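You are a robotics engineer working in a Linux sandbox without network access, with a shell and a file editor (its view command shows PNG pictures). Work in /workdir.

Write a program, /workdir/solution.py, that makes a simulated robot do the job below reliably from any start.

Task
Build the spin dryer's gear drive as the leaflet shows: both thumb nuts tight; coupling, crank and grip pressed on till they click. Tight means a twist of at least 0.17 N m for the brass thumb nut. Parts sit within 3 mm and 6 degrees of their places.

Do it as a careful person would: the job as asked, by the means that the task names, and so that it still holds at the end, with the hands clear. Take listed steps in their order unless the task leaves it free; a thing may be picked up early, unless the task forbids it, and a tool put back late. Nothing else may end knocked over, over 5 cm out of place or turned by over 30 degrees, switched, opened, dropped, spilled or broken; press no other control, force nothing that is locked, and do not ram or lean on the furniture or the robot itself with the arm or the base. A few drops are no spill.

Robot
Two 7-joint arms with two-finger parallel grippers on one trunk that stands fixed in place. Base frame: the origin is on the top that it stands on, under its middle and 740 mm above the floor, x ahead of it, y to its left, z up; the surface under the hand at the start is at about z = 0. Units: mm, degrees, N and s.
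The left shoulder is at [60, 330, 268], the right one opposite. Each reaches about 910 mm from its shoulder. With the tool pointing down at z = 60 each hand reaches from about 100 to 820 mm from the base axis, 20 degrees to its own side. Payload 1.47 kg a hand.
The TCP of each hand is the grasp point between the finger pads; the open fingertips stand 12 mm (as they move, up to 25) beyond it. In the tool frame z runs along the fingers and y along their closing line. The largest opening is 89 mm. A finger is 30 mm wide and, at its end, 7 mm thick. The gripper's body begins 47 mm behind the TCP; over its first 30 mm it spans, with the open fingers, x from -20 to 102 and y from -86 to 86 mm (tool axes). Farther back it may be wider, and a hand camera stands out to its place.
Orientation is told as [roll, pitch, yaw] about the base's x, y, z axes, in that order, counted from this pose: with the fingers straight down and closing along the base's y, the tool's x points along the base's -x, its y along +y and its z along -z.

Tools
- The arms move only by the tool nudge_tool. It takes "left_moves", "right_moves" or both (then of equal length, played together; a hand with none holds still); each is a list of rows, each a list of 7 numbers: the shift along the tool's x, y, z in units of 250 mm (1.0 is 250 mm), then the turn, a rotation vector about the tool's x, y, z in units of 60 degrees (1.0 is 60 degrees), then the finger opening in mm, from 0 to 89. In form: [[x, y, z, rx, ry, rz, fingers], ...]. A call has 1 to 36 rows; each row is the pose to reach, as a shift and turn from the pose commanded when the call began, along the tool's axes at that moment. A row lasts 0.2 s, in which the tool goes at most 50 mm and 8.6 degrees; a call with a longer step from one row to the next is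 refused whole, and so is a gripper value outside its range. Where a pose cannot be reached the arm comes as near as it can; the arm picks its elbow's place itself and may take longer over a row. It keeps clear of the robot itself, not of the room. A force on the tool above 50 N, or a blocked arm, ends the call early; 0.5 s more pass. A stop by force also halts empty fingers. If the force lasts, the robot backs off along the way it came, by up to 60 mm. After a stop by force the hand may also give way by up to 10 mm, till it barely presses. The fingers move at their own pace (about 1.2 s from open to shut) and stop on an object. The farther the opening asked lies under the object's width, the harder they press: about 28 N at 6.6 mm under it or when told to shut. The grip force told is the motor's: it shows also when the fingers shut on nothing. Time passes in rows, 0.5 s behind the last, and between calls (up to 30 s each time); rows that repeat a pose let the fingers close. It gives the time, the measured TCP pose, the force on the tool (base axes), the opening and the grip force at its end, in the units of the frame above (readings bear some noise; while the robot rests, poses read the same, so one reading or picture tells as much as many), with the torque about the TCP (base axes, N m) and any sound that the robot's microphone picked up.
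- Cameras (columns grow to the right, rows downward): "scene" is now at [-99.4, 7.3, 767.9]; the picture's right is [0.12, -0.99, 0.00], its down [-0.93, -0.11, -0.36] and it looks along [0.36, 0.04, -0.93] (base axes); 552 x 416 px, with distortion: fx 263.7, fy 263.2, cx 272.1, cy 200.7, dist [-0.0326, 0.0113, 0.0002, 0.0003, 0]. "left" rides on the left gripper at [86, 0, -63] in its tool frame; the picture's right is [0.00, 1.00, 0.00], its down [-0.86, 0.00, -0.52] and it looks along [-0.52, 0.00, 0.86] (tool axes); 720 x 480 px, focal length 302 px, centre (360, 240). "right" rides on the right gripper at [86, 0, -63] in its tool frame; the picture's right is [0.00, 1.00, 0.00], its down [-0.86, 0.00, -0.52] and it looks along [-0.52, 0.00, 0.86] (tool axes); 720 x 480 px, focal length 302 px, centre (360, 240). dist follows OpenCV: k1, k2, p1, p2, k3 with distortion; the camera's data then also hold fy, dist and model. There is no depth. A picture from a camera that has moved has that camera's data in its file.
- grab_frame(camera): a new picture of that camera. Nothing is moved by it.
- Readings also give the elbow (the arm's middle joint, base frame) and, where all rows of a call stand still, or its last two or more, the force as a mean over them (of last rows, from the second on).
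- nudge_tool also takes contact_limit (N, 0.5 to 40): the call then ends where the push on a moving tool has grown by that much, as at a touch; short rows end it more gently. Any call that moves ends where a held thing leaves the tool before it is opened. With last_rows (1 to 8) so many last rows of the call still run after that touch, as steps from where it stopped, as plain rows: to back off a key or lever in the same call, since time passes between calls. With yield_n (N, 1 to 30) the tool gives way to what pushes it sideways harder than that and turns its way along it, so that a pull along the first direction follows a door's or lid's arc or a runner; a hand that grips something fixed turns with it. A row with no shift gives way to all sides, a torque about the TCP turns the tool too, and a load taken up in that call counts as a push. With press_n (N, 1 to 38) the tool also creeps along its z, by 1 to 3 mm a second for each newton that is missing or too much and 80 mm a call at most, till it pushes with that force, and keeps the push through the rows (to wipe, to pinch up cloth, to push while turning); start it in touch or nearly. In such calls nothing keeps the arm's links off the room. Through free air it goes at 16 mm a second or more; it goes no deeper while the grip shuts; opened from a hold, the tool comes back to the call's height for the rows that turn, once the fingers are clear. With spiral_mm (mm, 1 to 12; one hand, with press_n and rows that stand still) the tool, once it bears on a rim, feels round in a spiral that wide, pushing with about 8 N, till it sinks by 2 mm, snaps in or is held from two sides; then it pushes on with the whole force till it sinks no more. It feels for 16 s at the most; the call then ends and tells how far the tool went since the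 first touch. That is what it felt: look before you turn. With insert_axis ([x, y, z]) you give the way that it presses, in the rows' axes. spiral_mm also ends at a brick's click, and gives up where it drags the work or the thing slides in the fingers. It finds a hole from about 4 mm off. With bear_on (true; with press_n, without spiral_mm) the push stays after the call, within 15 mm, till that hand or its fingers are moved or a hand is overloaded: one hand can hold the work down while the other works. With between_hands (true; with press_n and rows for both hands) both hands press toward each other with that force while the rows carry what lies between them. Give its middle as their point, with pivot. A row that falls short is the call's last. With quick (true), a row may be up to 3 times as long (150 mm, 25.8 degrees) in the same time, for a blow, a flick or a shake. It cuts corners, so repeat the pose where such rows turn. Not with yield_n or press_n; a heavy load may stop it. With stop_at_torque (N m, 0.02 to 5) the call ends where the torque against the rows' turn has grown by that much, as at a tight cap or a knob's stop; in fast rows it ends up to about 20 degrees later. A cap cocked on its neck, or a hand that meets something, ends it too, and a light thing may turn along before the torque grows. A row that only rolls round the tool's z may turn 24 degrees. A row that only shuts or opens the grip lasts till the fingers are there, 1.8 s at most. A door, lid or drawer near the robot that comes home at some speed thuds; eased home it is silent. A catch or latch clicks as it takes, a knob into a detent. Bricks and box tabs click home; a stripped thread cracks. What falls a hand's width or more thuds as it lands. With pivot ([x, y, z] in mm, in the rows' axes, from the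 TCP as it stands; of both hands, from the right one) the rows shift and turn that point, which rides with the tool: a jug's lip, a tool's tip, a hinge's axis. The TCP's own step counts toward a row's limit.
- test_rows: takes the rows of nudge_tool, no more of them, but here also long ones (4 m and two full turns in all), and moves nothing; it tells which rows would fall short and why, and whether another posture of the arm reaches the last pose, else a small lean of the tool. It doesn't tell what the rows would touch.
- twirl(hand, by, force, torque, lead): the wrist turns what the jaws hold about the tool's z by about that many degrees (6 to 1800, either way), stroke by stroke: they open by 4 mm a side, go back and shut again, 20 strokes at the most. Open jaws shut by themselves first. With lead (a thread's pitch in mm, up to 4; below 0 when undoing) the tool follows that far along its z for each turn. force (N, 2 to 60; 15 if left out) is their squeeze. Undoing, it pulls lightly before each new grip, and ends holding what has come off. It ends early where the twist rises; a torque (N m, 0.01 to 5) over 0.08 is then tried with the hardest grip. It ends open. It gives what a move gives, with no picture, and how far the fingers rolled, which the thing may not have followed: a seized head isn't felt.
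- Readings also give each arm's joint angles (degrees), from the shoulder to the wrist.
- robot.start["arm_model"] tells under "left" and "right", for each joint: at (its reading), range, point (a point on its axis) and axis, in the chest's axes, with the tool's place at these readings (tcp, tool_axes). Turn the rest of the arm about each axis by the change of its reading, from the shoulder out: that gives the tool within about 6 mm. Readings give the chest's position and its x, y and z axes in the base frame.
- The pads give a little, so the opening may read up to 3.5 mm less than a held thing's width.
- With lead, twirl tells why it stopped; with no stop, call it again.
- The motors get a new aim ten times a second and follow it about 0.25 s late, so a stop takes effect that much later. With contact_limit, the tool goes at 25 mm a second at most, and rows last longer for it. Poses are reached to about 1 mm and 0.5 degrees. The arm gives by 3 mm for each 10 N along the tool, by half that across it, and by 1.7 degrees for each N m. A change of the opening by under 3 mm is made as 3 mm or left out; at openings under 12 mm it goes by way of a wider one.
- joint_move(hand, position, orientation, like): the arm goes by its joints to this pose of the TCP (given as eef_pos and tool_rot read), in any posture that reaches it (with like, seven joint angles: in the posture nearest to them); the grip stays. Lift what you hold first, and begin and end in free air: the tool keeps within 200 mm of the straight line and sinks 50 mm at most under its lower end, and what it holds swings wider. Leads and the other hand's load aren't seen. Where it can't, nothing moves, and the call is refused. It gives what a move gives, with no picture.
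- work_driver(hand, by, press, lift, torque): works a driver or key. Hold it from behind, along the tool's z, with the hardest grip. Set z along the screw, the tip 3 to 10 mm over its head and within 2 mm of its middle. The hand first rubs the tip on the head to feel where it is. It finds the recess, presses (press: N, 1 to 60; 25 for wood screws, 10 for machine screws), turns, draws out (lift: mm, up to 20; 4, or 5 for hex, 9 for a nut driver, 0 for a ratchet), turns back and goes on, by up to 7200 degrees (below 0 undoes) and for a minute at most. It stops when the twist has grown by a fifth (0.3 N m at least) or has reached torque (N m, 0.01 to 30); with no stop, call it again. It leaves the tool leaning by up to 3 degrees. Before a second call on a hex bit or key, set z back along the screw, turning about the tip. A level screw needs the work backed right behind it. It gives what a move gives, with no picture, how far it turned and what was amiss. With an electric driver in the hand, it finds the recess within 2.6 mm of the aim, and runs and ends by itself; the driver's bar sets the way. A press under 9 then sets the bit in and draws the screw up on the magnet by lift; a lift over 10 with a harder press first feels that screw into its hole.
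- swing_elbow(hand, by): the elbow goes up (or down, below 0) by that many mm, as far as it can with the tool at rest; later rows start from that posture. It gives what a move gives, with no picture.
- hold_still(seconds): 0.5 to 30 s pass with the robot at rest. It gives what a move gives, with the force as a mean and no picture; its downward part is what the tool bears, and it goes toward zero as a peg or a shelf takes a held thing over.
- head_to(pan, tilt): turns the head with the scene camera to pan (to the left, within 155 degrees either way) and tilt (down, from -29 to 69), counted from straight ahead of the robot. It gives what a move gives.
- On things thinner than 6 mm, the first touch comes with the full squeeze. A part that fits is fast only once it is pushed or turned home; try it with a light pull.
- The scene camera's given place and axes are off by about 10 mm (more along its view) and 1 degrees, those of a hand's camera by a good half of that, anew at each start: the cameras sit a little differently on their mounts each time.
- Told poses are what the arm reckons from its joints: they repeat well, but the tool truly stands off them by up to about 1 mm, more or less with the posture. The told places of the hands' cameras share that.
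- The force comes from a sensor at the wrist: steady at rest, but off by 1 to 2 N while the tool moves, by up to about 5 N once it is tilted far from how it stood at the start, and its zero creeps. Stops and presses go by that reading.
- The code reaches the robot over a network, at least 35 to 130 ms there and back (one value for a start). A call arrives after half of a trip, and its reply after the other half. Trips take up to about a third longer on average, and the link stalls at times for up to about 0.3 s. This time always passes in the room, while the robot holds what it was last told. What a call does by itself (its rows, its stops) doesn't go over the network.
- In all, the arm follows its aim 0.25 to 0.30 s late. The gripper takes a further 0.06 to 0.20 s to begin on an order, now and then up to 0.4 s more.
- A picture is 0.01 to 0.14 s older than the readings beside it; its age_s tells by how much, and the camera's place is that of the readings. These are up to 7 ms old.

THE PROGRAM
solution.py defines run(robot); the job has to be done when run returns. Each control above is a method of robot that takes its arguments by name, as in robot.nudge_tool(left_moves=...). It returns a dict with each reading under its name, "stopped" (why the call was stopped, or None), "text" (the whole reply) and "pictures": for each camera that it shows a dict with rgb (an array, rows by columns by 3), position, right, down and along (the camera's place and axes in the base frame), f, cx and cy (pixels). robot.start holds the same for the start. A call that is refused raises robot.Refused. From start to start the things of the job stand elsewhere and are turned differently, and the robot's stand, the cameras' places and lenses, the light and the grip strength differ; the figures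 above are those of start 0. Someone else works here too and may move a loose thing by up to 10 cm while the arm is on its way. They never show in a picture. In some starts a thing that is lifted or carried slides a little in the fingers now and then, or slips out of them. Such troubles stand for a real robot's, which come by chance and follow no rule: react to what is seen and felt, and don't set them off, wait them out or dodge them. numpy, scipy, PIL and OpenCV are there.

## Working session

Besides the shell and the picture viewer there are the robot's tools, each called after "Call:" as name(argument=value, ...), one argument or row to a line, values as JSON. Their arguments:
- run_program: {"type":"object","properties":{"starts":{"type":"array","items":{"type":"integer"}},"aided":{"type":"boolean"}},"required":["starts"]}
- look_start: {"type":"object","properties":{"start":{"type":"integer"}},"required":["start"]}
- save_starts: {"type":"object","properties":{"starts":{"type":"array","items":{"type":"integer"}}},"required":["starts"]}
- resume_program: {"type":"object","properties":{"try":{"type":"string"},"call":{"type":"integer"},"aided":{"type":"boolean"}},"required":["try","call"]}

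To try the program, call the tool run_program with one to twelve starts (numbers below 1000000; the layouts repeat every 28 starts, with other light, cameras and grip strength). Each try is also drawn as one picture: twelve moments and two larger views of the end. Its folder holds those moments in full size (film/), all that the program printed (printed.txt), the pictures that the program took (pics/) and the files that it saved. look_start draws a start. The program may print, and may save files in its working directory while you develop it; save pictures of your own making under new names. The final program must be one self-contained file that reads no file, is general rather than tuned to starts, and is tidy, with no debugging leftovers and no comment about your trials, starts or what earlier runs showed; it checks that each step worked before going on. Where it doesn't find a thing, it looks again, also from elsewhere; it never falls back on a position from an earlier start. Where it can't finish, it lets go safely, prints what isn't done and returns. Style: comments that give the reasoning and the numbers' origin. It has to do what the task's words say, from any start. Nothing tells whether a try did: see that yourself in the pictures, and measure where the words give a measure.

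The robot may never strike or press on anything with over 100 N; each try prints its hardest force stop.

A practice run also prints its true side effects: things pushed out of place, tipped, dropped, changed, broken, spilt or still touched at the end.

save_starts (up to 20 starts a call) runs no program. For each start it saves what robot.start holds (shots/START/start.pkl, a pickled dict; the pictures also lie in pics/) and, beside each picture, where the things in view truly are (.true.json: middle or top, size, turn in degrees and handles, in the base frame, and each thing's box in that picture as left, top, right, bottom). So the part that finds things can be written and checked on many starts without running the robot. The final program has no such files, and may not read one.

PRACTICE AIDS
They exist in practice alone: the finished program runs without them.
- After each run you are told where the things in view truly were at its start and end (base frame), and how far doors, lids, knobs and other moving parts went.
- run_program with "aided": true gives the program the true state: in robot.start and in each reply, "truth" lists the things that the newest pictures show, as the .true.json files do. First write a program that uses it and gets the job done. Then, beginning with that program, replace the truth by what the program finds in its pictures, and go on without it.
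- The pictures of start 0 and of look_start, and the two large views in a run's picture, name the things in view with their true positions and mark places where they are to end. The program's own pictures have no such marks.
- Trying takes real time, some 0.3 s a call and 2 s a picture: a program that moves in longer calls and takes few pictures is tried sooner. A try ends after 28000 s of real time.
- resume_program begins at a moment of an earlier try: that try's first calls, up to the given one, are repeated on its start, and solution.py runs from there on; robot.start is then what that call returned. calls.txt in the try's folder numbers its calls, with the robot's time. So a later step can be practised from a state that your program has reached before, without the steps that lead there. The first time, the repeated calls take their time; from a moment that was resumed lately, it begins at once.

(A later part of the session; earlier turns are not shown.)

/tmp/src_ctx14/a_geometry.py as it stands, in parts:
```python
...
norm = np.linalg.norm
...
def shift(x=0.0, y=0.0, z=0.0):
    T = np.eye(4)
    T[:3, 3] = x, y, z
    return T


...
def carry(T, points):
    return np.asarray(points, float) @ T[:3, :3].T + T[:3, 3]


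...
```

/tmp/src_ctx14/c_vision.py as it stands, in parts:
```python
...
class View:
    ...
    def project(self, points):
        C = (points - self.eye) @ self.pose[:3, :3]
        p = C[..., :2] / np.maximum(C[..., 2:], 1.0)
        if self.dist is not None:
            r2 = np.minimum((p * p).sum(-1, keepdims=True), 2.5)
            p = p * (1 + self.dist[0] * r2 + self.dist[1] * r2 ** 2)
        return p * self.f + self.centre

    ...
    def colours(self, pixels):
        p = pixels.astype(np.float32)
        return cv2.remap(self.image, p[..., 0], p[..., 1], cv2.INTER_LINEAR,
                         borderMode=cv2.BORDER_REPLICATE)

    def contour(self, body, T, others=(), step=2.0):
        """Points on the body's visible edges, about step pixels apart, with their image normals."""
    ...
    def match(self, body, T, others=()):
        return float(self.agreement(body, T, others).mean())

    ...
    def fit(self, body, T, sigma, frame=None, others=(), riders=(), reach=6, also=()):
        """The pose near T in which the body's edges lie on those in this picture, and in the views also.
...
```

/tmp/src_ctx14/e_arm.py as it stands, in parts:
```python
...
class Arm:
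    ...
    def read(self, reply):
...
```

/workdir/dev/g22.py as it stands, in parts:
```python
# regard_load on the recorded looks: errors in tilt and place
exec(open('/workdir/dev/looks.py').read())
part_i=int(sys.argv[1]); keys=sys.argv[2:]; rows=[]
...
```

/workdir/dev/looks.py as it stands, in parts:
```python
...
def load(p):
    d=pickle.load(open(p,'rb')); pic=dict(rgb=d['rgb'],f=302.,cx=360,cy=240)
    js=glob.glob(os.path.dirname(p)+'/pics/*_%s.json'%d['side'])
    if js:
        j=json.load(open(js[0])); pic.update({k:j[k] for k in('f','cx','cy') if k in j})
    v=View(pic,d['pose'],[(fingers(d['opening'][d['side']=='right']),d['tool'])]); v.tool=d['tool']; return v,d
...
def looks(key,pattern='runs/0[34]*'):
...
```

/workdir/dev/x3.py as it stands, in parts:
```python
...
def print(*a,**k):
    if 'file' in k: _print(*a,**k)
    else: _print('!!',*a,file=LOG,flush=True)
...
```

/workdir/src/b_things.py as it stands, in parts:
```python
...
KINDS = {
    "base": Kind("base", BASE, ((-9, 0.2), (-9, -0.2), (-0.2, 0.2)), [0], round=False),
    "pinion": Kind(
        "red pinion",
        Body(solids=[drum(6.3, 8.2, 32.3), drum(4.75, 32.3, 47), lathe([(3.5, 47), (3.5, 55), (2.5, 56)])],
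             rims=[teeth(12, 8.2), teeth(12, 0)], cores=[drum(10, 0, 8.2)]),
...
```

```bash
cd /workdir && cat src/i_fitting.py src/y_run.py
```

```text
# ---------------------------------------------------------------------------------------------
# Building the drive
# ---------------------------------------------------------------------------------------------

# For each part, from the stack of measured heights: x and z of its seat on the base (the grip's on
# the crank), how far above that its pin ends, and how far above it a light push may leave it.
SEATS = {
    "pinion": (PIN_X["pinion"], 12, 24, 2.5),
    "white": (PIN_X["white"], 12, 32.5, 2.5),
    "spacer": (PIN_X["yellow"], PLATE_TOP, 30, 2.5),
    "yellow": (PIN_X["yellow"], 23, 17, 2.5),
    "bridge": (0, PILLAR_TOP, 40.5, 2.5),
    "nut": (STUD_X, 52, 11, 8),  # its thread takes 6 mm above the bridge
    "coupling": (PIN_X["pinion"], 59, 9, 8.5),
    "crank": (PIN_X["yellow"], 74, 11, 6),
    "grip": (CRANK_ARM, 12.5, 25, 15),
}
PRESSED = {"coupling": 16, "crank": 12.2, "grip": 37.9}  # and the height on which to press them
FASTENED = ("nut", *PRESSED)
MESHES = {"white": ("pinion", 0), "yellow": ("white", 0.5)}  # its 12-toothed mate, its own phase


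def fit_to_mount(part, G, width, within):
    """Whether the tool at G has a part by its proper hold, and along its axis to within that angle."""
    return tilt(G) > 180 - within and norm(G[:2, 3]) < 16 and width < part.kind.hold[0] + 5


class Fitter(Handler):
    TIGHT = 0.26  # N m: half as much again as the task asks, for the wrist reads to about 0.04

    def __init__(self, robot):
        super().__init__(robot)
        self.aimed = False  # whether the crank has been seen to point as in the leaflet

    def part(self, key):
        return next(p for p in self.parts if p.key == key)

    def spin(self, T):
        return heading((inv(self.base.pose) @ T)[:, 0])

    def mark_spin(self, key):
        part = self.part(key)
        return np.angle(part.votes) / (2 * np.pi) * part.kind.mark[1]

    def seat(self, part):
        x, z = SEATS[part.key][:2]
        host = self.part("crank") if part.key == "grip" else self.base
        return host.pose @ shift(-x if part is self.part("nut") else x, 0, z)

    def spins(self, part):
        """The turns on its seat with which a part goes on."""
        if part.key in MESHES:
            # The mate stands towards +x: where it shows a tooth, this gear has to show a gap.
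            mate, phase = MESHES[part.key]
            mate_teeth = (self.mark_spin(mate) - 180) / 30
            return (np.arange(round(360 / part.kind.pitch)) + 0.5 - mate_teeth - phase) * part.kind.pitch
        if part.key == "crank":
            return [180 + self.mark_spin("yellow")]
        return range(0, 360, 15) if part.kind.round else [0]

    def rate_mounting(self, side, part, holds, width, most=36):
        """The worth of mounting a part, for each of these tool poses in its frame and each spin."""
        spins = self.spins(part)
        spins = spins[::max(1, len(spins) // most)]
        goals = [self.seat(part) @ turn(z=a) @ G for G in holds for a in spins]
        return self.rate(side, goals, width + 8, [part]).reshape(len(holds), -1)

    def next_holds(self, part, rest, side):
        width, holds = super().next_holds(part, rest, side)
        if tilt(rest) < 10 and not part.kind.round:  # the hand's turn on it is then its turn over the base
            holds = holds[[self.rate_mounting(side, part, holds, width).argmax()]]
        return width, holds

    def fit_arm(self, part):
        """The side whose arm can mount a part best, and the worth that is good enough for that."""
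        width, holds, _ = grasps(part, shift(z=100), *part.kind.hold)
        holds = [G for G in holds if G[2, 2] < -0.99 and abs(G[1, 0]) < 0.01]
        best = {side: self.rate_mounting(side, part, holds, width, 12).max() for side in self.arms}
        side = max(best, key=best.get)
        if best[side] <= 0:
            raise Trouble(f"no hand can get to the {part.kind.name}'s place")
        return side, min(8, 0.7 * best[side])

    def ways_to_take(self, part, fit_side, enough, cramped):
        """(merit, side, hold, width, opening): best such that it can be mounted as held, else set down better."""
        choices = []
        for (width, holds, drawbacks), side in itertools.product(all_grasps(part, cramped), self.arms):
            opening = width + (7 if cramped else 16)
            # A fallen part may lie against a pin, which would get between the fingers too.
            worth = self.rate(side, part.pose @ holds, (opening, width + 2) if part.fallen else opening, [part])
            far = norm(self.base.pose[:3, 3] - SHOULDER[side]) / 100  # the far arm has to push the other one aside
            plumb = [k for k, G in enumerate(holds)
                     if worth[k] >= enough and fit_to_mount(part, G, width, 5) and tilt(part.pose) < 10]
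            mounting = self.rate_mounting(side, part, holds[plumb], width, 6).max(1) if plumb else []
            choices += [(100 + min(worth[k], m, 14) + (worth[k] + m) / 20 - far, side, holds[k], width, opening)
                        for k, m in zip(plumb, mounting) if m >= enough]
            if any(choice[0] > 50 for choice in choices):
                continue
            places = self.spots(part, {side, fit_side})
            detour = far / 2 + 8 * (side != fit_side and tilt(part.pose) < 10)  # few places suit both arms
            for k in [k for k in np.argsort(drawbacks - worth) if worth[k] > 0][:12]:
                goals = places @ hovering(rest_for(part.kind, holds[k]), holds[k], width) @ holds[k]
                setting = self.rate(side, goals, width + 16, [part]).max()
                if setting > 0:
                    choices.append((min(worth[k], setting, 18) - drawbacks[k] - detour, side, holds[k], width, opening))
        return choices

    def pick(self, part, fit_side, enough):
        choices = self.ways_to_take(part, fit_side, enough, cramped=False)
        if not choices:
            self.attempt(self.scout)
            choices = self.ways_to_take(part, fit_side, enough, cramped=True)
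        if not choices:
            return self.drag(part)
        whim = 4 * np.clip(len(part.stations) - 2, 0, 3)  # if it has been moved in vain, other grasps get their turn
        _, side, *grasp = max(choices, key=lambda choice: choice[0] + whim * RANDOM.random())
        self.take(self.arms[side], part, *grasp)

    def gets_shut_in(self, part, side):
        """Whether a part can be taken now, but not once the drive has grown beside it."""
        if part.pose is None or norm((part.pose - self.base.pose)[:3, 3]) > 220:
            return False
        self.planned = [(p.body, self.seat(p) @ turn(z=self.spins(p)[0])) for p in self.parts[:self.parts.index(part)]]
        later = self.ways_to_take(part, side, np.inf, cramped=False)
        self.planned = []
        return not later and bool(self.ways_to_take(part, side, np.inf, cramped=True))

    def move_out(self, part, side):
        """Do whatever comes next to get a part into the open."""
        if self.loaded_arm():
            self.set_down(self.loaded_arm(), side)
        elif part.pose is None:
            self.look_for(part)
        else:
            self.pick(part, side, np.inf)

    def look_for(self, part):
        """Find a lost part. One that fell may lie on anything near, or may have dropped onto its pin."""
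        places = [at for at in [*part.trail[::-1], self.base.pose[:3, 3]]
                  if part.fallen and all(norm((at - done)[:2]) > 90 for done in part.circled)]
        if not places:
            part.circled = []
            return self.search([self.study(arm) for arm in self.arms.values()
                                if part.trail and norm(arm.pose[:3, 3] - part.last_place) < 300])
        part.circled.append(places[0])
        views = self.circle(places[0])
        on_top = [(score * self.credit(key, T), key, T) for view in views for score, key, T in self.spot(view, [part])]
        on_pin = [self.seat(part) @ shift(z=up) @ turn(z=self.spins(part)[0]) for up in (0, SEATS[part.key][3] - 2)]
        found = free_sightings(views, part.key, places[0], self.things(), [T for *_, T in on_top] + on_pin)
        score, T = max(((score * self.credit(part.key, T), T) for score, T in found), key=lambda one: one[0], default=(0, None))
        if score < self.SURE:  # if it has rolled far, only one picture may show it
            self.assign([one for one in on_top if one[0] > self.SURE], [part])
            return
        self.settle(part, T)
        on = inv(self.seat(part)) @ part.pose
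        if norm(on[:2, 3]) < 3 and tilt(on) < 8 and on[2, 3] < SEATS[part.key][3] + 2.5:
            self.inspect(views[-1], part)
            part.done = part.key not in FASTENED

    def regard_base(self, view, hiding=()):
        """Measure the base, and with it what is on it, as this arm in this posture sees it."""
        placed = [p for p in self.parts if p.placed]
        fixed = [p for p in placed if p.done and p.key not in ("crank", "grip")]
        # The base is screwed down, so each fit begins amid the earlier ones and their errors don't add up.
        self.base_fits.append(self.base.pose)
        usual = np.median(self.base_fits[1:] or self.base_fits, axis=0)
        reset = shift(*usual[:2, 3]) @ turn(z=heading(usual[:, 0])) @ inv(self.base.pose)
        T = view.fit(FITTINGS, reset @ self.base.pose, [1, 1, 0.3, 0, 0, 0.3],
                     riders=[(p.kind.plain, reset @ self.seat(p)) for p in fixed],
                     others=[*hiding, *[(p.body, p.pose) for p in placed if p not in fixed]])
        for p in placed + [self.base]:
            p.pose = T @ inv(self.base.pose) @ p.pose
        for part in [p for p in placed if p.kind.mark]:
            self.regard_mark(view, part, [*hiding, *self.things([part])])

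    def regard_mark(self, view, part, others):
        """Teeth are faint in one picture, so all pictures vote on them, the newer ones more."""
        (mark, pitch), shares = part.kind.mark, np.arange(8) / 8
        fits = [view.match(mark, framed(self.base.pose, part.pose) @ turn(z=s * pitch), others) for s in shares]
        part.votes = 0.7 * part.votes + np.dot(fits, np.exp(2j * np.pi * shares))

    def regard_crank(self, view, hiding):
        """The crank turns freely and sags on its shaft by 2 or 3 degrees, which moves its pin."""
        crank = self.part("crank")
        others = [*hiding, *self.things([crank, self.part("grip")])]
        seat = framed(turn(z=heading(crank.pose[:, 0])), self.seat(crank))
        fits = [view.fit(crank.body, seat @ turn(z=a) @ turn(y=sag), [0.5, 0, 0, 0, 2, 3], seat, others, reach=4)
                for a in (0, -3, 3, -6, 6) for sag in (1, 3.5)]
        crank.pose = max(fits, key=lambda U: view.match(crank.body, U, others))

    def mount(self, arm, spin):
        part, (_, _, entry, slack) = arm.load[0], SEATS[arm.load[0].key]

        def goal(up=0.0):
            return self.seat(part) @ shift(z=up) @ turn(z=spin) @ inv(arm.load[1])

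        part.attempts += 1
        self.come_over(arm, goal())
        stands = [goal(entry + 12)]
        if part.key == "bridge":  # right over its place it would hide the whole base
            stands = [stands[0] @ shift(y=y) for y in (-45, 45)]
        arm.go(stands[np.argmax(self.rate(arm.side, stands, arm.opening))], mm=5, contact_limit=6)
        view = arm.look()
        hiding = [(part.body, self.regard_load(arm, view))]
        self.regard_base(view, hiding)
        if part.key == "grip":
            self.regard_crank(view, hiding)
        if norm((goal(entry + 12) - arm.pose)[:2, 3]) > 5:
            arm.go(goal(entry + 12), mm=5, contact_limit=6)
        arm.go(goal(entry + 3), mm=2, degrees=4, contact_limit=6)
        arm.clicked = False
        self.insert(arm, goal()[2, 3], slack)
        if part.key == "crank":  # the leaflet has it point over the nut; the gears turn with it
            self.twist(arm, np.linspace(0, wrap(180 - self.spin(arm.pose @ arm.load[1])), 12).clip(-45, 45), repeat=2)
        if part.key in PRESSED:  # above about 22 N a part slides in the fingers
            arm.push(19, arm.pose[2, 3] - goal()[2, 3] + 8)
        self.feel_load(arm)
        part.pose = framed(turn(z=heading((arm.pose @ arm.load[1])[:, 0])), self.seat(part))
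        part.placed, part.votes, part.done, arm.load = True, 0j, arm.clicked, None
        arm.set_fingers(arm.opening + 8)
        self.leave(arm)
        if not part.done:
            self.inspect(arm.look(), part)
            part.done = part.key not in FASTENED

    def twist(self, arm, angles, repeat=0, **options):
        """Turn the load about its own axis."""
        held = arm.load[1]
        arm.play([arm.pose @ held @ turn(z=a) @ inv(held) for a in [*angles] + [angles[-1]] * repeat], **options)

    def insert(self, arm, seat_z, slack):
        """Lower the load onto its pin, feeling for the pin and for the gaps between teeth."""
        part = arm.load[0]
        swing = {"white": 7, "yellow": 6, "bridge": 1, "crank": 14}.get(part.key, 4)  # over half a tooth
        for wide, way in itertools.product((1, 2, 1), ("lower", "spiral", "twist")):
            if way == "lower":
                way_down = self.seat(part)[:3, 2] * (seat_z - 3 - arm.pose[2, 3])
                arm.line(shift(*way_down) @ arm.pose, mm=2, contact_limit=4)
            elif way == "spiral":
                arm.play([arm.pose] * 3, press_n=8, spiral_mm=1 + wide)
            else:
                self.twist(arm, wide * swing * np.sin(np.linspace(0, 2 * np.pi, 25)), press_n=5)
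            self.feel_load(arm)
            # The arm gives by 0.3 mm for each newton, which its readings don't show.
            if arm.pose[2, 3] - seat_z < slack or arm.clicked:
                return
        raise Trouble(f"the {part.kind.name} won't go on")

    def inspect(self, view, part):
        """See that a part is on its pin, and how far above its seat."""
        part.placed = False
        self.regard_base(view, [(part.body, part.pose)])
        if part.key == "grip":
            self.regard_crank(view, [(part.body, part.pose)])
        others, seat, (*_, slack) = self.things([part]), self.seat(part), SEATS[part.key]
        stand = seat @ turn(z=heading((inv(seat) @ part.pose)[:, 0])) @ turn(y=2 * (part.key == "crank"))
        loose = [1, 1, 3, 1, 1, 3] if part.key == "grip" else [0.4, 0.4, 3, 0, 2 * (part.key == "crank"), 3]
        fits = [view.fit(part.body, stand @ shift(z=up), loose, stand, others, reach=reach)
                for up in np.arange(0, slack + 10, 3) for reach in (4, 10)]
        T = max(fits, key=lambda U: view.match(part.body, U, others))
        if view.match(part.body, T, others) < self.THERE:
            part.lose(T[:3, 3], fallen=True)
            raise Trouble(f"the {part.kind.name} is not on its pin")
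        part.pose, height = T, T[2, 3] - seat[2, 3]
        if height > slack + 2.5:  # a picture from above tells a height to about that
            raise Trouble(f"the {part.kind.name} sits too high")
        part.placed = True
        if part.kind.mark:
            self.regard_mark(view, part, others)
        return height

    def find_again(self, view, part, first):
        if part.placed:
            self.inspect(view, part)
        else:
            super().find_again(view, part, first)

    def best_hand(self, part, goals, opening):
        worth = {side: self.rate(side, goals, opening, [part]) for side in self.arms}
        # A hand that is over the part already may as well stay as it is.
        _, side, k = max((w - min(norm(self.arms[side].pose - above(goals[k], self.RISE)), 30) / 10, side, k)
                         for side in worth for k, w in enumerate(worth[side]))
        if worth[side][k] <= 0:
            raise Trouble(f"no hand can get to the {part.kind.name}")
        return self.arms[side], goals[k]

    def press(self, part):
        """Press a part home with the shut fingertips, which lie across one of the coupling's dogs."""
        goals = [part.pose @ turn(z=a) @ shift(z=PRESSED[part.key] + 4 + fingertip(0)) @ TOOL_DOWN
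                 for a in range(30, 360, 60)]
        arm, goal = self.best_hand(part, goals, 0)
        self.reach_for(arm, part, goal, 0, looks=1)
        arm.clicked = False
        arm.line(shift(z=-10) @ arm.pose, mm=1.5, contact_limit=4)
        arm.push(44, SEATS[part.key][3] + 3)  # the robot stops by itself at 50 N
        part.done = arm.clicked
        self.leave(arm)
        if not part.done:
            raise Trouble(f"the {part.kind.name} has not clicked")

    def free_rolls(self, arm, nut, opening):
        """The ends of the longest stroke, of up to 168 degrees, that wrist and room allow."""
        rolls = np.arange(-168, 169, 12)
        Q = arm.joints + np.outer(SENSE[arm.side] * rolls, np.eye(7)[6])
        free = (abs(Q[:, 6]) < 165) & (self.air(arm.side, Q, hand_balls(opening), [nut], close=True).min(1) > 4)
        first = rolls[~free & (rolls < 0)].max(initial=-180) + 12
        last = rolls[~free & (rolls > 0)].min(initial=180) - 12
        stroke = min(last - first, 168)
        if stroke < 36:
            raise Trouble("there is no room to turn the nut")
        first = np.clip(-stroke // 2, first, last - stroke)
        self.make_room(arm, Q[(rolls >= first) & (rolls <= first + stroke)])
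        return first, first + stroke

    def screw(self, nut):
        """Run a nut down in quick strokes, then tighten it with the hardest grip."""
        width, low, _ = nut.kind.hold
        goals = [nut.pose @ turn(z=a) @ shift(z=low + fingertip(width)) @ TOOL_DOWN for a in range(0, 360, 15)]
        arm, goal = self.best_hand(nut, goals, width + 9)
        self.reach_for(arm, nut, goal, width + 9)
        roll, (first, last) = 0, self.free_rolls(arm, nut, width + 13)
        turns, push = SEATS["nut"][3] + 1, 0.6  # the thread's pitch is 1 mm; the push, in mm, makes about 2 N

        def grip_anew(back, rise):
            shares = np.linspace(0, 1, int(np.ceil(abs(back) / 24)) + 1).tolist() + [1] * 3
            arm.play([arm.pose @ shift(z=-s * rise) @ turn(z=s * back) for s in shares], [width + 9] * (len(shares) - 1) + [0])
            if arm.stopped or abs(arm.opening - width) > 3:
                raise Trouble(f"the fingers lost the nut: {arm.stopped}")

        for k in range(int(360 * turns / (last - first)) + 1):
            grip_anew(first - roll, push if k else 0)
            start, stroke = arm.pose, last - first
            shares = np.linspace(0, 1, int(np.ceil(stroke / 24)) + 1)[1:].tolist() + [1]
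            arm.play([start @ shift(z=s * (stroke / 360 + push)) @ turn(z=s * stroke) for s in shares], stop_at_torque=0.15)
            roll = first + (heading((inv(start) @ arm.pose)[:, 0]) + 6) % 360 - 6
            if arm.stopped:
                break
        for _ in range(4):
            grip_anew(first - roll, 0)
            start = arm.pose
            twist = arm.tighten(min(last - first, 90), self.TIGHT)
            roll = first + heading((inv(start) @ arm.pose)[:, 0])
            if twist > 0.8 * self.TIGHT:
                break
        else:
            nut.placed = False  # its thread has not taken: it is lifted off and set on anew
            raise Trouble("the nut does not get tight")
        self.leave(arm)
        nut.done = self.inspect(arm.look(), nut) < 3.5
        if not nut.done:
            raise Trouble("the nut binds before it is down")

    def advance(self, part):
        """Do whatever comes next for this part."""
        arm = self.loaded_arm()
        if part.placed:
            return self.screw(part) if part.key == "nut" else self.press(part)
        if part.pose is None and not arm:
            return self.look_for(part)
        fit_side, enough = self.fit_arm(part)
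        if not arm:
            return self.pick(part, fit_side, enough)
        G = inv(arm.load[1])
        worth = self.rate_mounting(arm.side, part, [G], arm.opening)[0]
        # A part that lay aslant may have shifted as the fingers shut: it is stood up and taken anew.
        sits_well = fit_to_mount(part, G, arm.opening, 12) and tilt(part.lay) < 10
        if sits_well and worth.max() >= 0.6 * enough and part.attempts < 2:
            self.mount(arm, self.spins(part)[np.argmax(worth)])
        else:
            self.set_down(arm, fit_side)

    def aim_crank(self):
        """See whether the crank points over the nut, as in the leaflet; if not, turn it by its grip."""
        grip, crank = self.part("grip"), self.part("crank")
        width, low, _ = grip.kind.hold
        goals = [shift(*self.seat(grip)[:3, 3]) @ turn(z=a) @ shift(z=low + 5 + fingertip(width)) @ TOOL_DOWN
                 for a in range(0, 360, 15)]
        arm, goal = self.best_hand(grip, goals, width + 16)
        self.reach_for(arm, grip, goal, width + 16, looks=0)
        view, before = arm.look(), self.seat(grip)
        self.regard_base(view)
        self.regard_crank(view, [(grip.body, before)])
        grip.pose, miss = self.seat(grip), wrap(180 - self.spin(crank.pose))
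        self.aimed = abs(miss) < 2  # that is 2 mm at the grip
        if self.aimed:
            return
        arm.go(shift(*(grip.pose - before)[:3, 3]) @ goal, mm=5, contact_limit=6)
        arm.set_fingers(0)
        shaft = self.seat(crank)
        swing = shaft @ turn(z=miss) @ inv(shaft)
        arm.line(framed(arm.pose, swing @ arm.pose), mm=2, contact_limit=8)
        crank.pose, grip.pose = swing @ crank.pose, swing @ grip.pose
        self.leave(arm)

    def attempt(self, step, *arguments):
        """Do a step; if it goes wrong, say why, get the hands clear and return the reason."""
        try:
            step(*arguments)
        except (Trouble, self.robot.Refused) as trouble:
            print(trouble)
            if isinstance(trouble, Blocked) and "held thing" not in str(trouble):
                self.shunned.append(self.errand)
            if step != self.leave:
                for arm in self.arms.values():
                    self.attempt(self.leave, arm)
            return str(trouble)

    def persist(self, finished, most, step, *arguments):
        """Repeat a step till finished(), so many times at most, and not beyond ten alike troubles."""
        troubles, self.shunned = [], []
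        while not finished() and len(troubles) < most and all(troubles.count(one) < 10 for one in troubles if one):
            troubles.append(self.attempt(step, *arguments))
        return finished()

    def build(self):
        if all(self.attempt(self.survey) for _ in range(2)):
            return
        near_side = min(SHOULDER, key=lambda side: norm(SHOULDER[side] - self.base.pose[:3, 3]))
        for part in self.parts[1:]:
            if self.gets_shut_in(part, near_side):
                self.persist(lambda: part.stations and part.pose is not None, 12, self.move_out, part, near_side)
                self.let_go()
        for part in self.parts:
            # A part takes two to ten steps; one that has rolled into a corner, many more.
            if not self.persist(lambda: part.done, 80, self.advance, part):
                return
            part.pose = framed(part.pose, self.seat(part))
        self.persist(lambda: self.aimed, 5, self.aim_crank)

    def let_go(self):
        """Leave nothing in the hands: failing a better place, a part is lowered right where it is."""
        for arm in self.arms.values():
            for _ in range(3):
                if arm.load:
                    self.attempt(self.set_down, arm, arm.side)
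            if arm.load:
                arm.clear_z, arm.load = arm.pose[2, 3], None
                arm.line(shift(z=-arm.clear_z) @ arm.pose, mm=5, contact_limit=4)
                arm.set_fingers(arm.opening + 16)
                self.attempt(self.leave, arm)


def run(robot):
    fitter = Fitter(robot)
    fitter.build()
    fitter.let_go()
    undone = [part.kind.name for part in fitter.parts if not part.done]
    if not fitter.aimed:
        undone.append("turning the crank to its place")
    print("Not done: " + ", ".join(undone) if undone else "The gear drive is built.")
```

```bash
cd /workdir && cat src/d_room.py | sed -n 130,275p; sed -n 60,148p src/b_things.py
```

```text
    glaring = D[..., 0] > 0.3  # glare bleaches the warmth out of pale metal
    D[glaring, 1] = D[glaring, 1].clip(0.2)
    return D


def tinted(view, kind):
    low, high = np.array(KINDS[kind].tint).T
    return ((view.tints > low) & (view.tints < high)).all(2)


def overlay(view, signs, scale, body, T, slide):
    """Slide the body's outline over signs (+1 tinted, -1 not): how well it fills, and the pose then."""
    polygons = [p * scale for p in view.outline(body, T)]
    low, high = np.vstack(polygons).min(0).astype(int) - 5, np.vstack(polygons).max(0).astype(int) + 6
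    shape = filled([p - low for p in polygons], high - low)
    inner, around = cv2.erode(shape, disc(3)), cv2.dilate(shape, disc(7)) - shape
    stamp = np.float32(inner / max(inner.sum(), 1) - around / max(around.sum(), 1)) / 2
    rows, columns = (np.arange(low[k] - slide, high[k] + slide) for k in (1, 0))
    fits = cv2.matchTemplate(signs.take(rows, 0, mode="clip").take(columns, 1, mode="clip"), stamp, cv2.TM_CCORR)
    _, best, _, where = cv2.minMaxLoc(fits)
    middle = carry(T, body.middle)
    moved = view.at_height(view.project(middle) + (np.array(where) - slide) / scale, middle[2])
    return best, shift(*(moved - middle)) @ T


def in_sight(view, body, T, blind):
    shape = cv2.dilate(filled([p + 200 for p in view.outline(body, T)], view.size + 400), disc(7)) > 0
    return np.pad(blind, 200, constant_values=True)[shape].sum() < 0.07 * shape.sum()


def sightings(view, kind, blind, where, odds=0.75):
    """(score, pose) of whatever looks like that kind, outside the mask blind, at places where(point)."""
    body, rests = KINDS[kind].body, KINDS[kind].rests
    mask = tinted(view, kind) & ~blind
    signs = np.float32(2 * mask - 1) * ~blind
    signs[[0, -1]] = signs[:, [0, -1]] = 0
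    blobs = cv2.morphologyEx(np.uint8(mask), cv2.MORPH_OPEN, disc(3))
    count, labels, stats, middles = cv2.connectedComponentsWithStats(cv2.dilate(blobs, disc(3)))
    found = []
    for k in range(1, count):
        middle = view.at_height(middles[k], 15)
        pixel = np.dot(middle - view.eye, view.pose[:3, 2]) / view.f[0]  # its size there, in mm
        if not (0.4 < max(stats[k, 2:4]) * pixel / body.radius < 5 and where(middle)):
            continue
        rim = cv2.dilate(np.uint8(labels == k), disc(25)) > cv2.dilate(np.uint8(labels == k), disc(15))
        if view.top[rim].mean() < 0.25:  # a part has the top around it
            continue
        scale = min(1, max(pixel / 1.5, 14 * pixel / body.radius))
        scaled = cv2.resize(signs, None, fx=scale, fy=scale, interpolation=cv2.INTER_AREA)
        step = int(np.clip(600 / body.radius, 6, 20))
        guesses = []
        for rest in rests:
            for spin in range(0, 360, 360 if KINDS[kind].round and abs(rest[2, 2]) > 0.99 else step):
                T = turn(z=spin) @ rest
                own = carry(T, body.middle)
                T = shift(*(view.at_height(middles[k], own[2]) - own)) @ T
                fill, T = overlay(view, scaled, scale, body, T, int(0.7 * body.radius / pixel * scale) + 2)
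                guesses.append((fill * (1 if np.allclose(rest[2, 2:], rests[0][2, 2:], atol=0.1) else odds), T))
        guesses.sort(key=lambda guess: -guess[0])
        tried = [(fill, view.fit(body, T, [4, 4, 0, 0, 0, 6], shift(*carry(T, body.middle))))
                 for fill, T in guesses[:6] if fill > max(0.4, guesses[0][0] - 0.15)]
        if tried:
            score, T = max(((fill * view.match(body, T), T) for fill, T in tried), key=lambda one: one[0])
            if in_sight(view, body, T, blind):  # else it may be a piece of something else
                found.append((score, T))
    return found


def tint_signs(view, kind, others):
    """For each pixel 1 if it may show that kind, -1 if it doesn't, and 0 if there is no telling."""
    tint = tinted(view, kind)
    signs = np.float32(2 * tint - 1) * ~view.blind
    if kind == "bridge":  # stood on its edge, it mirrors the top in its faces
        signs[~tint & ~view.top & (abs(view.tints[..., 1:]) < 0.15).all(2)] *= 0.1
    for cover in (view.cover([thing]) for thing in others):  # it may be behind them, or look like them
        signs[cover & (~tint | (tint[cover].sum() > 0.4 * cover.sum()))] = 0
    return signs


def free_sightings(views, kind, near, others, likely):
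    """(score, pose) for a part that may lie anyhow on or against the others, from pictures all round near.

    The poses likely are tried in any case.
    """
    body, corner, cell = KINDS[kind].body, np.r_[near[:2] - 200, -4], 4
    signs, inside, found = [tint_signs(view, kind, others) for view in views], body.filling(80) - body.middle, []

    def votes_at(points):
        return np.mean([map_coordinates(sign, np.moveaxis(view.project(points)[..., ::-1], -1, 0), order=1)
                        for view, sign in zip(views, signs)], axis=0)

    cells = corner + cell * np.moveaxis(np.mgrid[:100, :100, :34], 0, -1)
    votes = votes_at(cells)
    mass = uniform_filter(np.clip(votes - 0.25, 0, 1), int(min(body.radius, 60) / cell) * 2 + 1)

    def fill(turns, places):
        at = (inside @ turns.swapaxes(-1, -2) + places[..., None, :] - corner) / cell
        return map_coordinates(votes, np.moveaxis(at, -1, 0), order=1, cval=-1).mean(-1)

    def refined(T, reach, sigma=(4, 4, 4, 20, 20, 20), odds=1.0):
        T = views[0].fit(body, T, sigma, shift(*carry(T, body.middle)), others, reach=reach, also=views[1:])
        edges = np.mean([view.match(body, T, others) for view in views])
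        score = odds * edges * np.clip(votes_at(carry(T, inside + body.middle)).mean() + 0.3, 0, 1)
        floor = carry(T, body.points)[:, 2].min()
        if abs(floor) < 5:
            return score * min(1, 1.15 - abs(floor) / 10), shift(z=-floor) @ T
        return score * (1 if floor > 0 and gap(body, T, others) < 5 else 0.4), T  # nothing floats

    for _ in range(3):
        peak = cells[np.unravel_index(mass.argmax(), mass.shape)]
        mass[norm(cells - peak, axis=-1) < 1.5 * body.radius] = -1
        # Random poses each climb to where the body is best filled with its tint; then the edges decide.
        turns = Rotation.random(300, RANDOM).as_matrix()
        places = peak + RANDOM.normal(0, body.radius / 6, (300, 3))
        fills = fill(turns, places)
        for stride in np.geomspace(body.radius / 4, 0.7, 80):
            new_turns = Rotation.from_rotvec(RANDOM.normal(0, stride / body.radius, (300, 3))).as_matrix() @ turns
            new_places = places + RANDOM.normal(0, stride / 2, (300, 3))
            new_fills = fill(new_turns, new_places)
            k = new_fills > fills
            turns[k], places[k], fills[k] = new_turns[k], new_places[k], new_fills[k]
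        for k in [k for k in np.argsort(-fills)[:16] if fills[k] > 0.2]:
            T = shift(*places[k])
            T[:3, :3] = turns[k]
            found.append(refined(T @ shift(*-body.middle), 6))
    found.sort(key=lambda one: -one[0])
    for _, T in found[:3]:
        level = framed(turn(z=heading(T[:, 0])), T @ shift(*body.middle)) @ shift(*-body.middle)
        found += [refined(U, 6) for U in (level, body.flipped(level, 0))]
        found += [refined(U, 4) for U in [T] + [body.flipped(T, axis) for axis in range(3)]]
    found += [refined(T, 6, *how) for T in likely for how in ((), ((4, 4, 2, 0, 0, 10), 1.1))]
    levers = np.sqrt(body.radius ** 2 - (np.ptp(body.points, axis=0) / 2) ** 2).clip(12)
    for _ in range(16):  # shaking it by about 4 mm frees the best one from neighbouring edges
        shake = shift(*body.middle + RANDOM.normal(0, 2, 3)) @ turn(*RANDOM.normal(0, 230 / levers)) @ shift(*-body.middle)
        found.append(refined(max(found, key=lambda one: one[0])[1] @ shake, 6))
    if KINDS[kind].two_ended:  # its drum fits either way up; the right way explains more edges
        score, T = max(found, key=lambda one: one[0])
        drum_middle = shift(*body.lumps[0].mean(0))
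        rivals = [refined(T @ drum_middle @ turn(x=180) @ turn(z=a) @ inv(drum_middle), 4) for a in (0, 40, 80)]
        found.append((score + 0.01, max([T] + [U for other, U in rivals if other > 0.7 * score],
                                        key=lambda U: sum(view.support(body, U, others) for view in views))))
    return found

# The yellow gear's tip. Like the crank's hole, it has a flat towards x.
HEX = Body(solids=[np.vstack([hexagon(5.75, 52), hexagon(5.75, 60.4), hexagon(4.3, 62)])],
           rims=[hexagon(5.75, 60.4), hexagon(4.3, 62)])
PLANK = box((-103, 103), (-16, 16), (0, 7))
HOLES = Body(rims=[ring(r, z, x) for r, x in ((3.4, -STUD_X), (7.4, PIN_X["yellow"]), (5.35, PIN_X["pinion"]), (3.4, STUD_X))
                   for z in (0, 7)], cores=[PLANK])  # the bridge's
CRANK_ARM = 61.0
BLACK = (-9, -0.45), (-0.02, 0.45), (-0.08, 0.08)
PALE = (-0.6, 9), (0.13, 0.55), (-0.08, 0.08)
KINDS = {
    "base": Kind("base", BASE, ((-9, 0.2), (-9, -0.2), (-0.2, 0.2)), [0], round=False),
    "pinion": Kind(
        "red pinion",
        Body(solids=[drum(6.3, 8.2, 32.3), drum(4.75, 32.3, 47), lathe([(3.5, 47), (3.5, 55), (2.5, 56)])],
             rims=[teeth(12, 8.2), teeth(12, 0)], cores=[drum(10, 0, 8.2)]),
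        ((-9, 9), (0.4, 9), (-9, -0.12)), [0, 98.5], (12.6, 14, 32), 30,
        (Body(rims=[teeth(12, 8.2), teeth(12, 0)], cores=[drum(8, 0, 8.2), drum(6.3, 8.2, 32.3)]), 30),
        spare_holds=[(12.6, 8.2, 32, 0), (20.7, 0, 8.2, 0)], rights=17),
    "white": Kind(
        "white double gear",
        Body(solids=[drum(6.2, 20.5, 32)], rims=[teeth(32, 8.2), teeth(32, 0), teeth(12, 20.5), ring(3.0, 32)],
             cores=[drum(25, 0, 8.2), drum(9, 8.2, 20.5)]),
        PALE, [0, 129], (12.4, 21.5, 32), 11.25, (Body(rims=[teeth(12, 20.5)], cores=[drum(6.2, 20.5, 32)]), 30),
        spare_holds=[(51, 0, 8.2, 0)], rights=47),
    "spacer": Kind(
        "black spacer", Body(solids=[drum(9, 0, 12.8)], rims=[ring(9, 12.8), ring(3.8, 12.8), ring(3.8, 0)]),
        BLACK, [0, 90], (18, 3, 12.8)),
    "yellow": Kind(
        "yellow crank gear",
        Body(solids=[drum(10, 8, 20.5), drum(6.9, 20.5, 52), *HEX.solids],
             rims=[teeth(36, 8, 0.5), teeth(36, 0, 0.5), *HEX.rims], cores=[drum(28, 0, 8)]),
        ((-9, 9), (0.65, 9), (0.15, 9)), [0, 113.4], (13.8, 30, 52), 10, (HEX, 60),
        spare_holds=[(57, 0, 8, 0)], rights=38),
    "bridge": Kind(
        "silver bridge plate",
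        Body(solids=[PLANK], rims=[oblong(103, 16, 7), oblong(103, 16, 0), *HOLES.rims]),
        PALE, [0], (32, -3, 7), round=False, spare_holds=[(32, -3, 7, x) for x in (-55, -22, 22, 55)], rights=50),
    "nut": Kind(
        "brass thumb nut",
        Body(solids=[drum(12.4, 5, 13), drum(6, 0, 5)],
             rims=[ring(12.4, 13), ring(2.9, 13), ring(12.4, 5), ring(6, 0), ring(2.9, 0)]),
        ((-9, 9), (0.6, 9), (0.03, 9)), [0, 90, 180], (24.8, 3, 13)),
    "coupling": Kind(
        "green coupling",
        Body(solids=[drum(10.85, 0, 11.2)]
             + [carry(turn(z=a), box((5.2, 10.4), (-2.15, 2.15), (11.2, 16))) for a in (0, 120, 240)],
             rims=[ring(4.6, 0), ring(10.85, 0), ring(10.85, 11.2)]),
        ((-9, 9), (-0.3, 0.45), (0.17, 9)), [0, 90, 180], (21.7, 3, 11), 120),
    "crank": Kind(
        "grey crank",
        Body(solids=[drum(12, 0, 12.2), drum(8.8, 0, 12.1, 61), box((5, 61), (-6.3, 6.3), (0.4, 10.3)),
                     lathe([(3.95, 12.1), (3.95, 36.5), (3, 37.5)], 61)], rims=[hexagon(5.9, 12.2), hexagon(5.9, 0)]),
        ((-1.4, 9), (0.07, 0.45), (-0.08, 0.08)), [0], (24, 3, 12), round=False,
        spare_holds=[(7.9, 14, 36, CRANK_ARM)]),  # its pin, by which it is stood up
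    "grip": Kind(
        "black crank grip",
        Body(solids=[lathe([(10.95, 0), (10.95, 34.8), (7.9, 37.9)])], rims=[ring(4.5, 0)]),
        BLACK, [90, 0, 180], (21.9, 15, 34), spare_holds=[(21.9, 2, 20, 0)]),
}
ORDER = ("pinion", "white", "spacer", "yellow", "bridge", "nut", "nut", "coupling", "crank", "grip")  # the leaflet's
CRANK_WEB = (29, 0.4, 10.3)  # x and the two faces of the web between hub and boss
# The bridge's straight sides would fit anywhere along it, and their bevel shows about a pixel off.
KINDS["bridge"].plain = HOLES
KINDS["bridge"].rests.insert(0, shift(z=14))  # on its rest
# On its side the crank lies on hub and boss, whose radii differ by 3.2 mm.
KINDS["crank"].rests[:0] = [shift(z=12) @ turn(y=3) @ turn(x=side) for side in (-90, 90)]


def fingertip(opening):
    """How far the tips stand beyond the TCP: the fingers swing on links 55 mm long."""
    return np.sqrt(55 ** 2 - (35.465 - (88.8 - min(opening, 88.8)) / 2) ** 2) - 29.48


def fingers(opening):
    """Both fingers in the tool frame: blade, pad and rib, and the knuckles that hide them."""
    def slab(half, corner, ys, end):
        a = np.radians([0, 30, 60, 90])
        side = np.vstack([np.c_[half - corner + corner * np.cos(a), end - corner + corner * np.sin(a)],
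                          [half, -54.5]])
        return np.array([[s * x, y, z] for x, z in side for s in (1, -1) for y in ys])

    def both(lumps):
        return [(v + [0, opening / 2, fingertip(opening)]) * [1, s, 1] for v in lumps for s in (1, -1)]

    return Body(solids=both([slab(15.93, 3.91, (2.08, 6.93), 0), slab(14.61, 2.69, (0.08, 2.08), -1.33),
                             box((-7.82, 7.82), (2.08, 13.91), (-54.5, -11.56))]),
                cores=both([box((-18, 18), (-3, 34), (-77.5, -39.5))]), matt=True)
```

```bash
cd /workdir && grep -v "^#" runs/047_start145/log.txt | grep -n -i "grip\|TROUBLE" | cut -c1-220 | tail -60
```

```text
2:  found base[ 324. -300.] pinion[ 438. -411.] white[302. -89.] spacer[ 151. -248.] yellow[153. -20.] bridge[ 352. -551.] nut[ 438. -121.] nut[ 257. -549.] coupling[ 257. -437.] crank[ 307. -170.]t90 grip[ 404. -369.]t9
186:TAKE grip right [ 0.  19.5 18.7] lean 118 rate 13.3 cpu 226
187:  seen grip [ 406.1 -365.3   10.9] y-94.8 t90.0 d [1.7 3.3] m0.49 TRUTH d[ 0.2  0.3 -0.1] y85.0 t90 z[-2.0, 24.0]
188:  seen grip None d [0. 0.] m0.20 TRUTH d[ 0.2  0.3 -0.1] y85.0 t90 z[-2.0, 24.0]
189:!! the black crank grip is not where it was
191:  found base[ 321. -301.] grip[ -54. -522.]t90
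192:TAKE grip right [ 0.  19.2 41.6] lean 55 rate 25.6 cpu 229
193:  seen grip None d [0. 0.] m0.11 TRUTH d[-434.8 -175.9   -0. ] y85.0 t90 z[-2.0, 24.0]
194:!! the black crank grip is not where it was
196:  found base[ 321. -301.] grip[ 333. -114.]t90
197:TAKE grip right [ 0.  19.  18.3] lean 111 rate 25.6 cpu 233
198:  seen grip None d [0. 0.] m0.05 TRUTH d[-54.9 230.7  -0.1] y85.0 t90 z[-2.0, 24.0]
199:!! the black crank grip is not where it was
201:  found base[ 321. -301.] grip[ 287. -135.]t90
202:TAKE grip right [ 0.  19.  18.3] lean 111 rate 24.4 cpu 246
203:  seen grip None d [0. 0.] m0.09 TRUTH d[-93.  211.5  -0.1] y85.0 t90 z[-2.0, 24.0]
204:!! the black crank grip is not where it was
206:  found base[ 321. -301.] grip[ 400. -372.]t90
207:TAKE grip right [ 0.  19.  18.3] lean 111 rate 4.8 cpu 258
208:  seen grip [ 406.5 -365.4   10.9] y-94.7 t90.0 d [6.6 6.6] m0.55 TRUTH d[ 0.7  0.2 -0.1] y85.0 t90 z[-2.0, 24.0]
209:  seen grip None d [0. 0.] m0.19 TRUTH d[ 0.7  0.2 -0.1] y85.0 t90 z[-2.0, 24.0]
210:!! the black crank grip is not where it was
212:  found base[ 321. -301.] grip[ 401. -370.]t90
213:TAKE grip right [ 0.  19.5 18.7] lean 118 rate 9.5 cpu 272
214:  seen grip [ 406.3 -365.1   10.9] y-94.7 t90.0 d [4.9 4.8] m0.51 TRUTH d[ 0.4  0.5 -0.1] y85.0 t90 z[-2.0, 24.0]
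215:  seen grip None d [0. 0.] m0.15 TRUTH d[ 0.4  0.5 -0.1] y85.0 t90 z[-2.0, 24.0]
216:!! the black crank grip is not where it was
218:!! not found: black crank grip
220:!! not found: black crank grip
222:  found base[ 321. -301.] grip[ 373. -363.]t90
223:TAKE grip right [ 0.  21.8 27.2] lean 83 rate 21.0 cpu 315
224:  seen grip [ 406.6 -365.2   10.9] y-94.3 t90.0 d [33.4 -2.6] m0.58 TRUTH d[ 0.7  0.2 -0.1] y85.0 t90 z[-2.0, 24.0]
225:!! the black crank grip lies otherwise than it seemed
226:TAKE grip right [ 0.  20.4 19.4] lean 104 rate 18.3 cpu 317
227:  seen grip [ 406.4 -364.9   10.9] y-94.8 t90.0 d [-0.2  0.3] m0.54 TRUTH d[ 0.5  0.6 -0.1] y85.0 t90 z[-2.0, 24.0]
228:  seen grip [ 406.1 -365.3   10.9] y-94.3 t90.0 d [-0.3 -0.3] m0.28 TRUTH d[ 0.2  0.1 -0.1] y85.0 t90 z[-2.0, 24.0]
229:!! the black crank grip slipped out of the fingers
231:  FREE grip 0.63 [ 437.3 -362.4   11. ] y-120.3 t90.0 on base [ 62.1 116.2  11. ] y-30.7 t90.0 TRUTH d[-0.1  0.1 -0. ] y60.0 t90 z[-5.0, 26.0] 4s
232:TAKE grip right [ 0.  21.8 21.8] lean 97 rate 16.2 cpu 327
233:  seen grip [ 437.9 -363.7   11. ] y-121.2 t90.0 d [ 0.7 -1.3] m0.61 TRUTH d[ 0.7 -0.9 -0. ] y60.0 t90 z[-5.0, 26.0]
234:  seen grip [ 437.5 -363.3   11. ] y-119.7 t90.0 d [-0.4  0.4] m0.34 TRUTH d[ 0.1 -0.9 -0. ] y60.0 t90 z[-5.0, 26.0]
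236:SETDOWN grip right
238:TAKE grip right [ 0.1 19.2 41.6] lean 55 rate 17.3 cpu 334
239:  seen grip [ 447.1 -118.1   10.9] y-108.4 t90.0 d [-2.9  1.9] m0.60 TRUTH d[-2.9 -0.1 -0.1] y70.0 t90 z[-5.0, 26.0]
240:  seen grip [ 444.9 -118.8   10.9] y-110.2 t90.0 d [-2.3 -0.8] m0.37 TRUTH d[-4.9 -0.3 -0.1] y70.0 t90 z[-5.0, 26.0]
242:SETDOWN grip right
244:TAKE grip right [ 0.   0.  40.5] lean 0 rate 17.6 cpu 338
245:  seen grip [ 420.2 -121.     0. ] y35.5 t0.0 d [ 0.2 -1. ] m0.81 TRUTH d[-0.8 -2.  -0.1] y-178.0 t0 z[0.0, 38.0]
246:  seen grip [ 420.3 -120.5    0. ] y33.5 t0.0 d [0.  0.4] m0.62 TRUTH d[-0.7 -1.5 -0.1] y-178.0 t0 z[0.0, 38.0]
248:MOUNT grip spin 150 rate 22.3
```

```bash
cd /workdir && cat > dev/g30.py <<'EOF'
exec(open('/workdir/dev/looks.py').read())
# contrast of black parts' edges in second looks: brightness along the outline, gradient, and match under a brightness-scaled threshold
def edges2(self,pixels,normals,reach,k0):
    t = np.arange(-reach - 1, reach + 1.01, 0.5)
    line = pixels[:, None] + t[None, :, None] * normals[:, None]
    sideways = normals[:, None, ::-1] * [-1, 1]
    profile = sum(self.colours(line + s * sideways) for s in (-0.8, 0, 0.8)) / 3
    g = norm(profile[:, 2:] - profile[:, :-2], axis=2)
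    t = t[2:-2]
    peak = (g[:, 1:-1] >= g[:, :-2]) & (g[:, 1:-1] > g[:, 2:])
    k = np.argmax(peak * g[:, 1:-1] * np.exp(-(t / reach) ** 2), axis=1)
    a, b, c = (g[np.arange(len(g)), k + i] for i in range(3))
    offset = t[k] + 0.25 * (a - c) / np.minimum(a - 2 * b + c, -1e-6)
    return offset,b,profile.mean((1,2)),np.median(g)
for n in (629,745,791):
    v,d=load(f'runs/047_start145/{n}_grip_seen.pkl')
    import glob
    prev=sorted([p for p in glob.glob('runs/047_start145/*_grip_seen.pkl') if int(os.path.basename(p).split('_')[0])<n],key=lambda p:int(os.path.basename(p).split('_')[0]))[-1]
    T=pickle.load(open(prev,'rb'))['items'][0]
    body=KINDS['grip'].body
    T2=v.fit(body,T,[3,3,0,0,0,4],shift(*carry(T,body.middle)),reach=6)
    for U in (T,T2):
        pts,nr=v.contour(body,U)
        off,b,lum,gm=edges2(v,v.project(pts),nr,2.0,0)
        print(n,'d',(U-T)[:2,3],'lum',np.percentile(lum,[10,50,90]).round(1),'b',np.percentile(b,[10,50,90]).round(1),'|off|',np.percentile(abs(off),[25,50,75]).round(2),'gmed %.1f'%gm,'m %.2f'%v.match(body,U))
EOF
python dev/g30.py
```

```text
629 d [0. 0.] lum [ 4.4  8.2 42.4] b [ 2.7  4.9 15.7] |off| [0.46 0.92 1.37] gmed 2.2 m 0.20
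629 d [0.54 0.  ] lum [ 4.1  8.8 41. ] b [ 2.6  5.  16.5] |off| [0.31 0.87 1.55] gmed 2.2 m 0.23
745 d [0. 0.] lum [ 4.6  8.4 32.7] b [1.3 4.2 9.7] |off| [0.35 0.79 1.23] gmed 1.8 m 0.19
745 d [ 0.1  -0.07] lum [ 4.4  8.7 33.6] b [1.3 4.3 9.8] |off| [0.27 0.65 1.3 ] gmed 1.8 m 0.22
791 d [0. 0.] lum [ 4.6  9.5 39.9] b [ 2.3  5.3 16.6] |off| [0.48 1.1  1.69] gmed 2.1 m 0.15
791 d [ 0.11 -0.4 ] lum [ 4.   9.5 40.5] b [ 2.6  5.4 17.6] |off| [0.32 1.03 1.5 ] gmed 2.3 m 0.22
```

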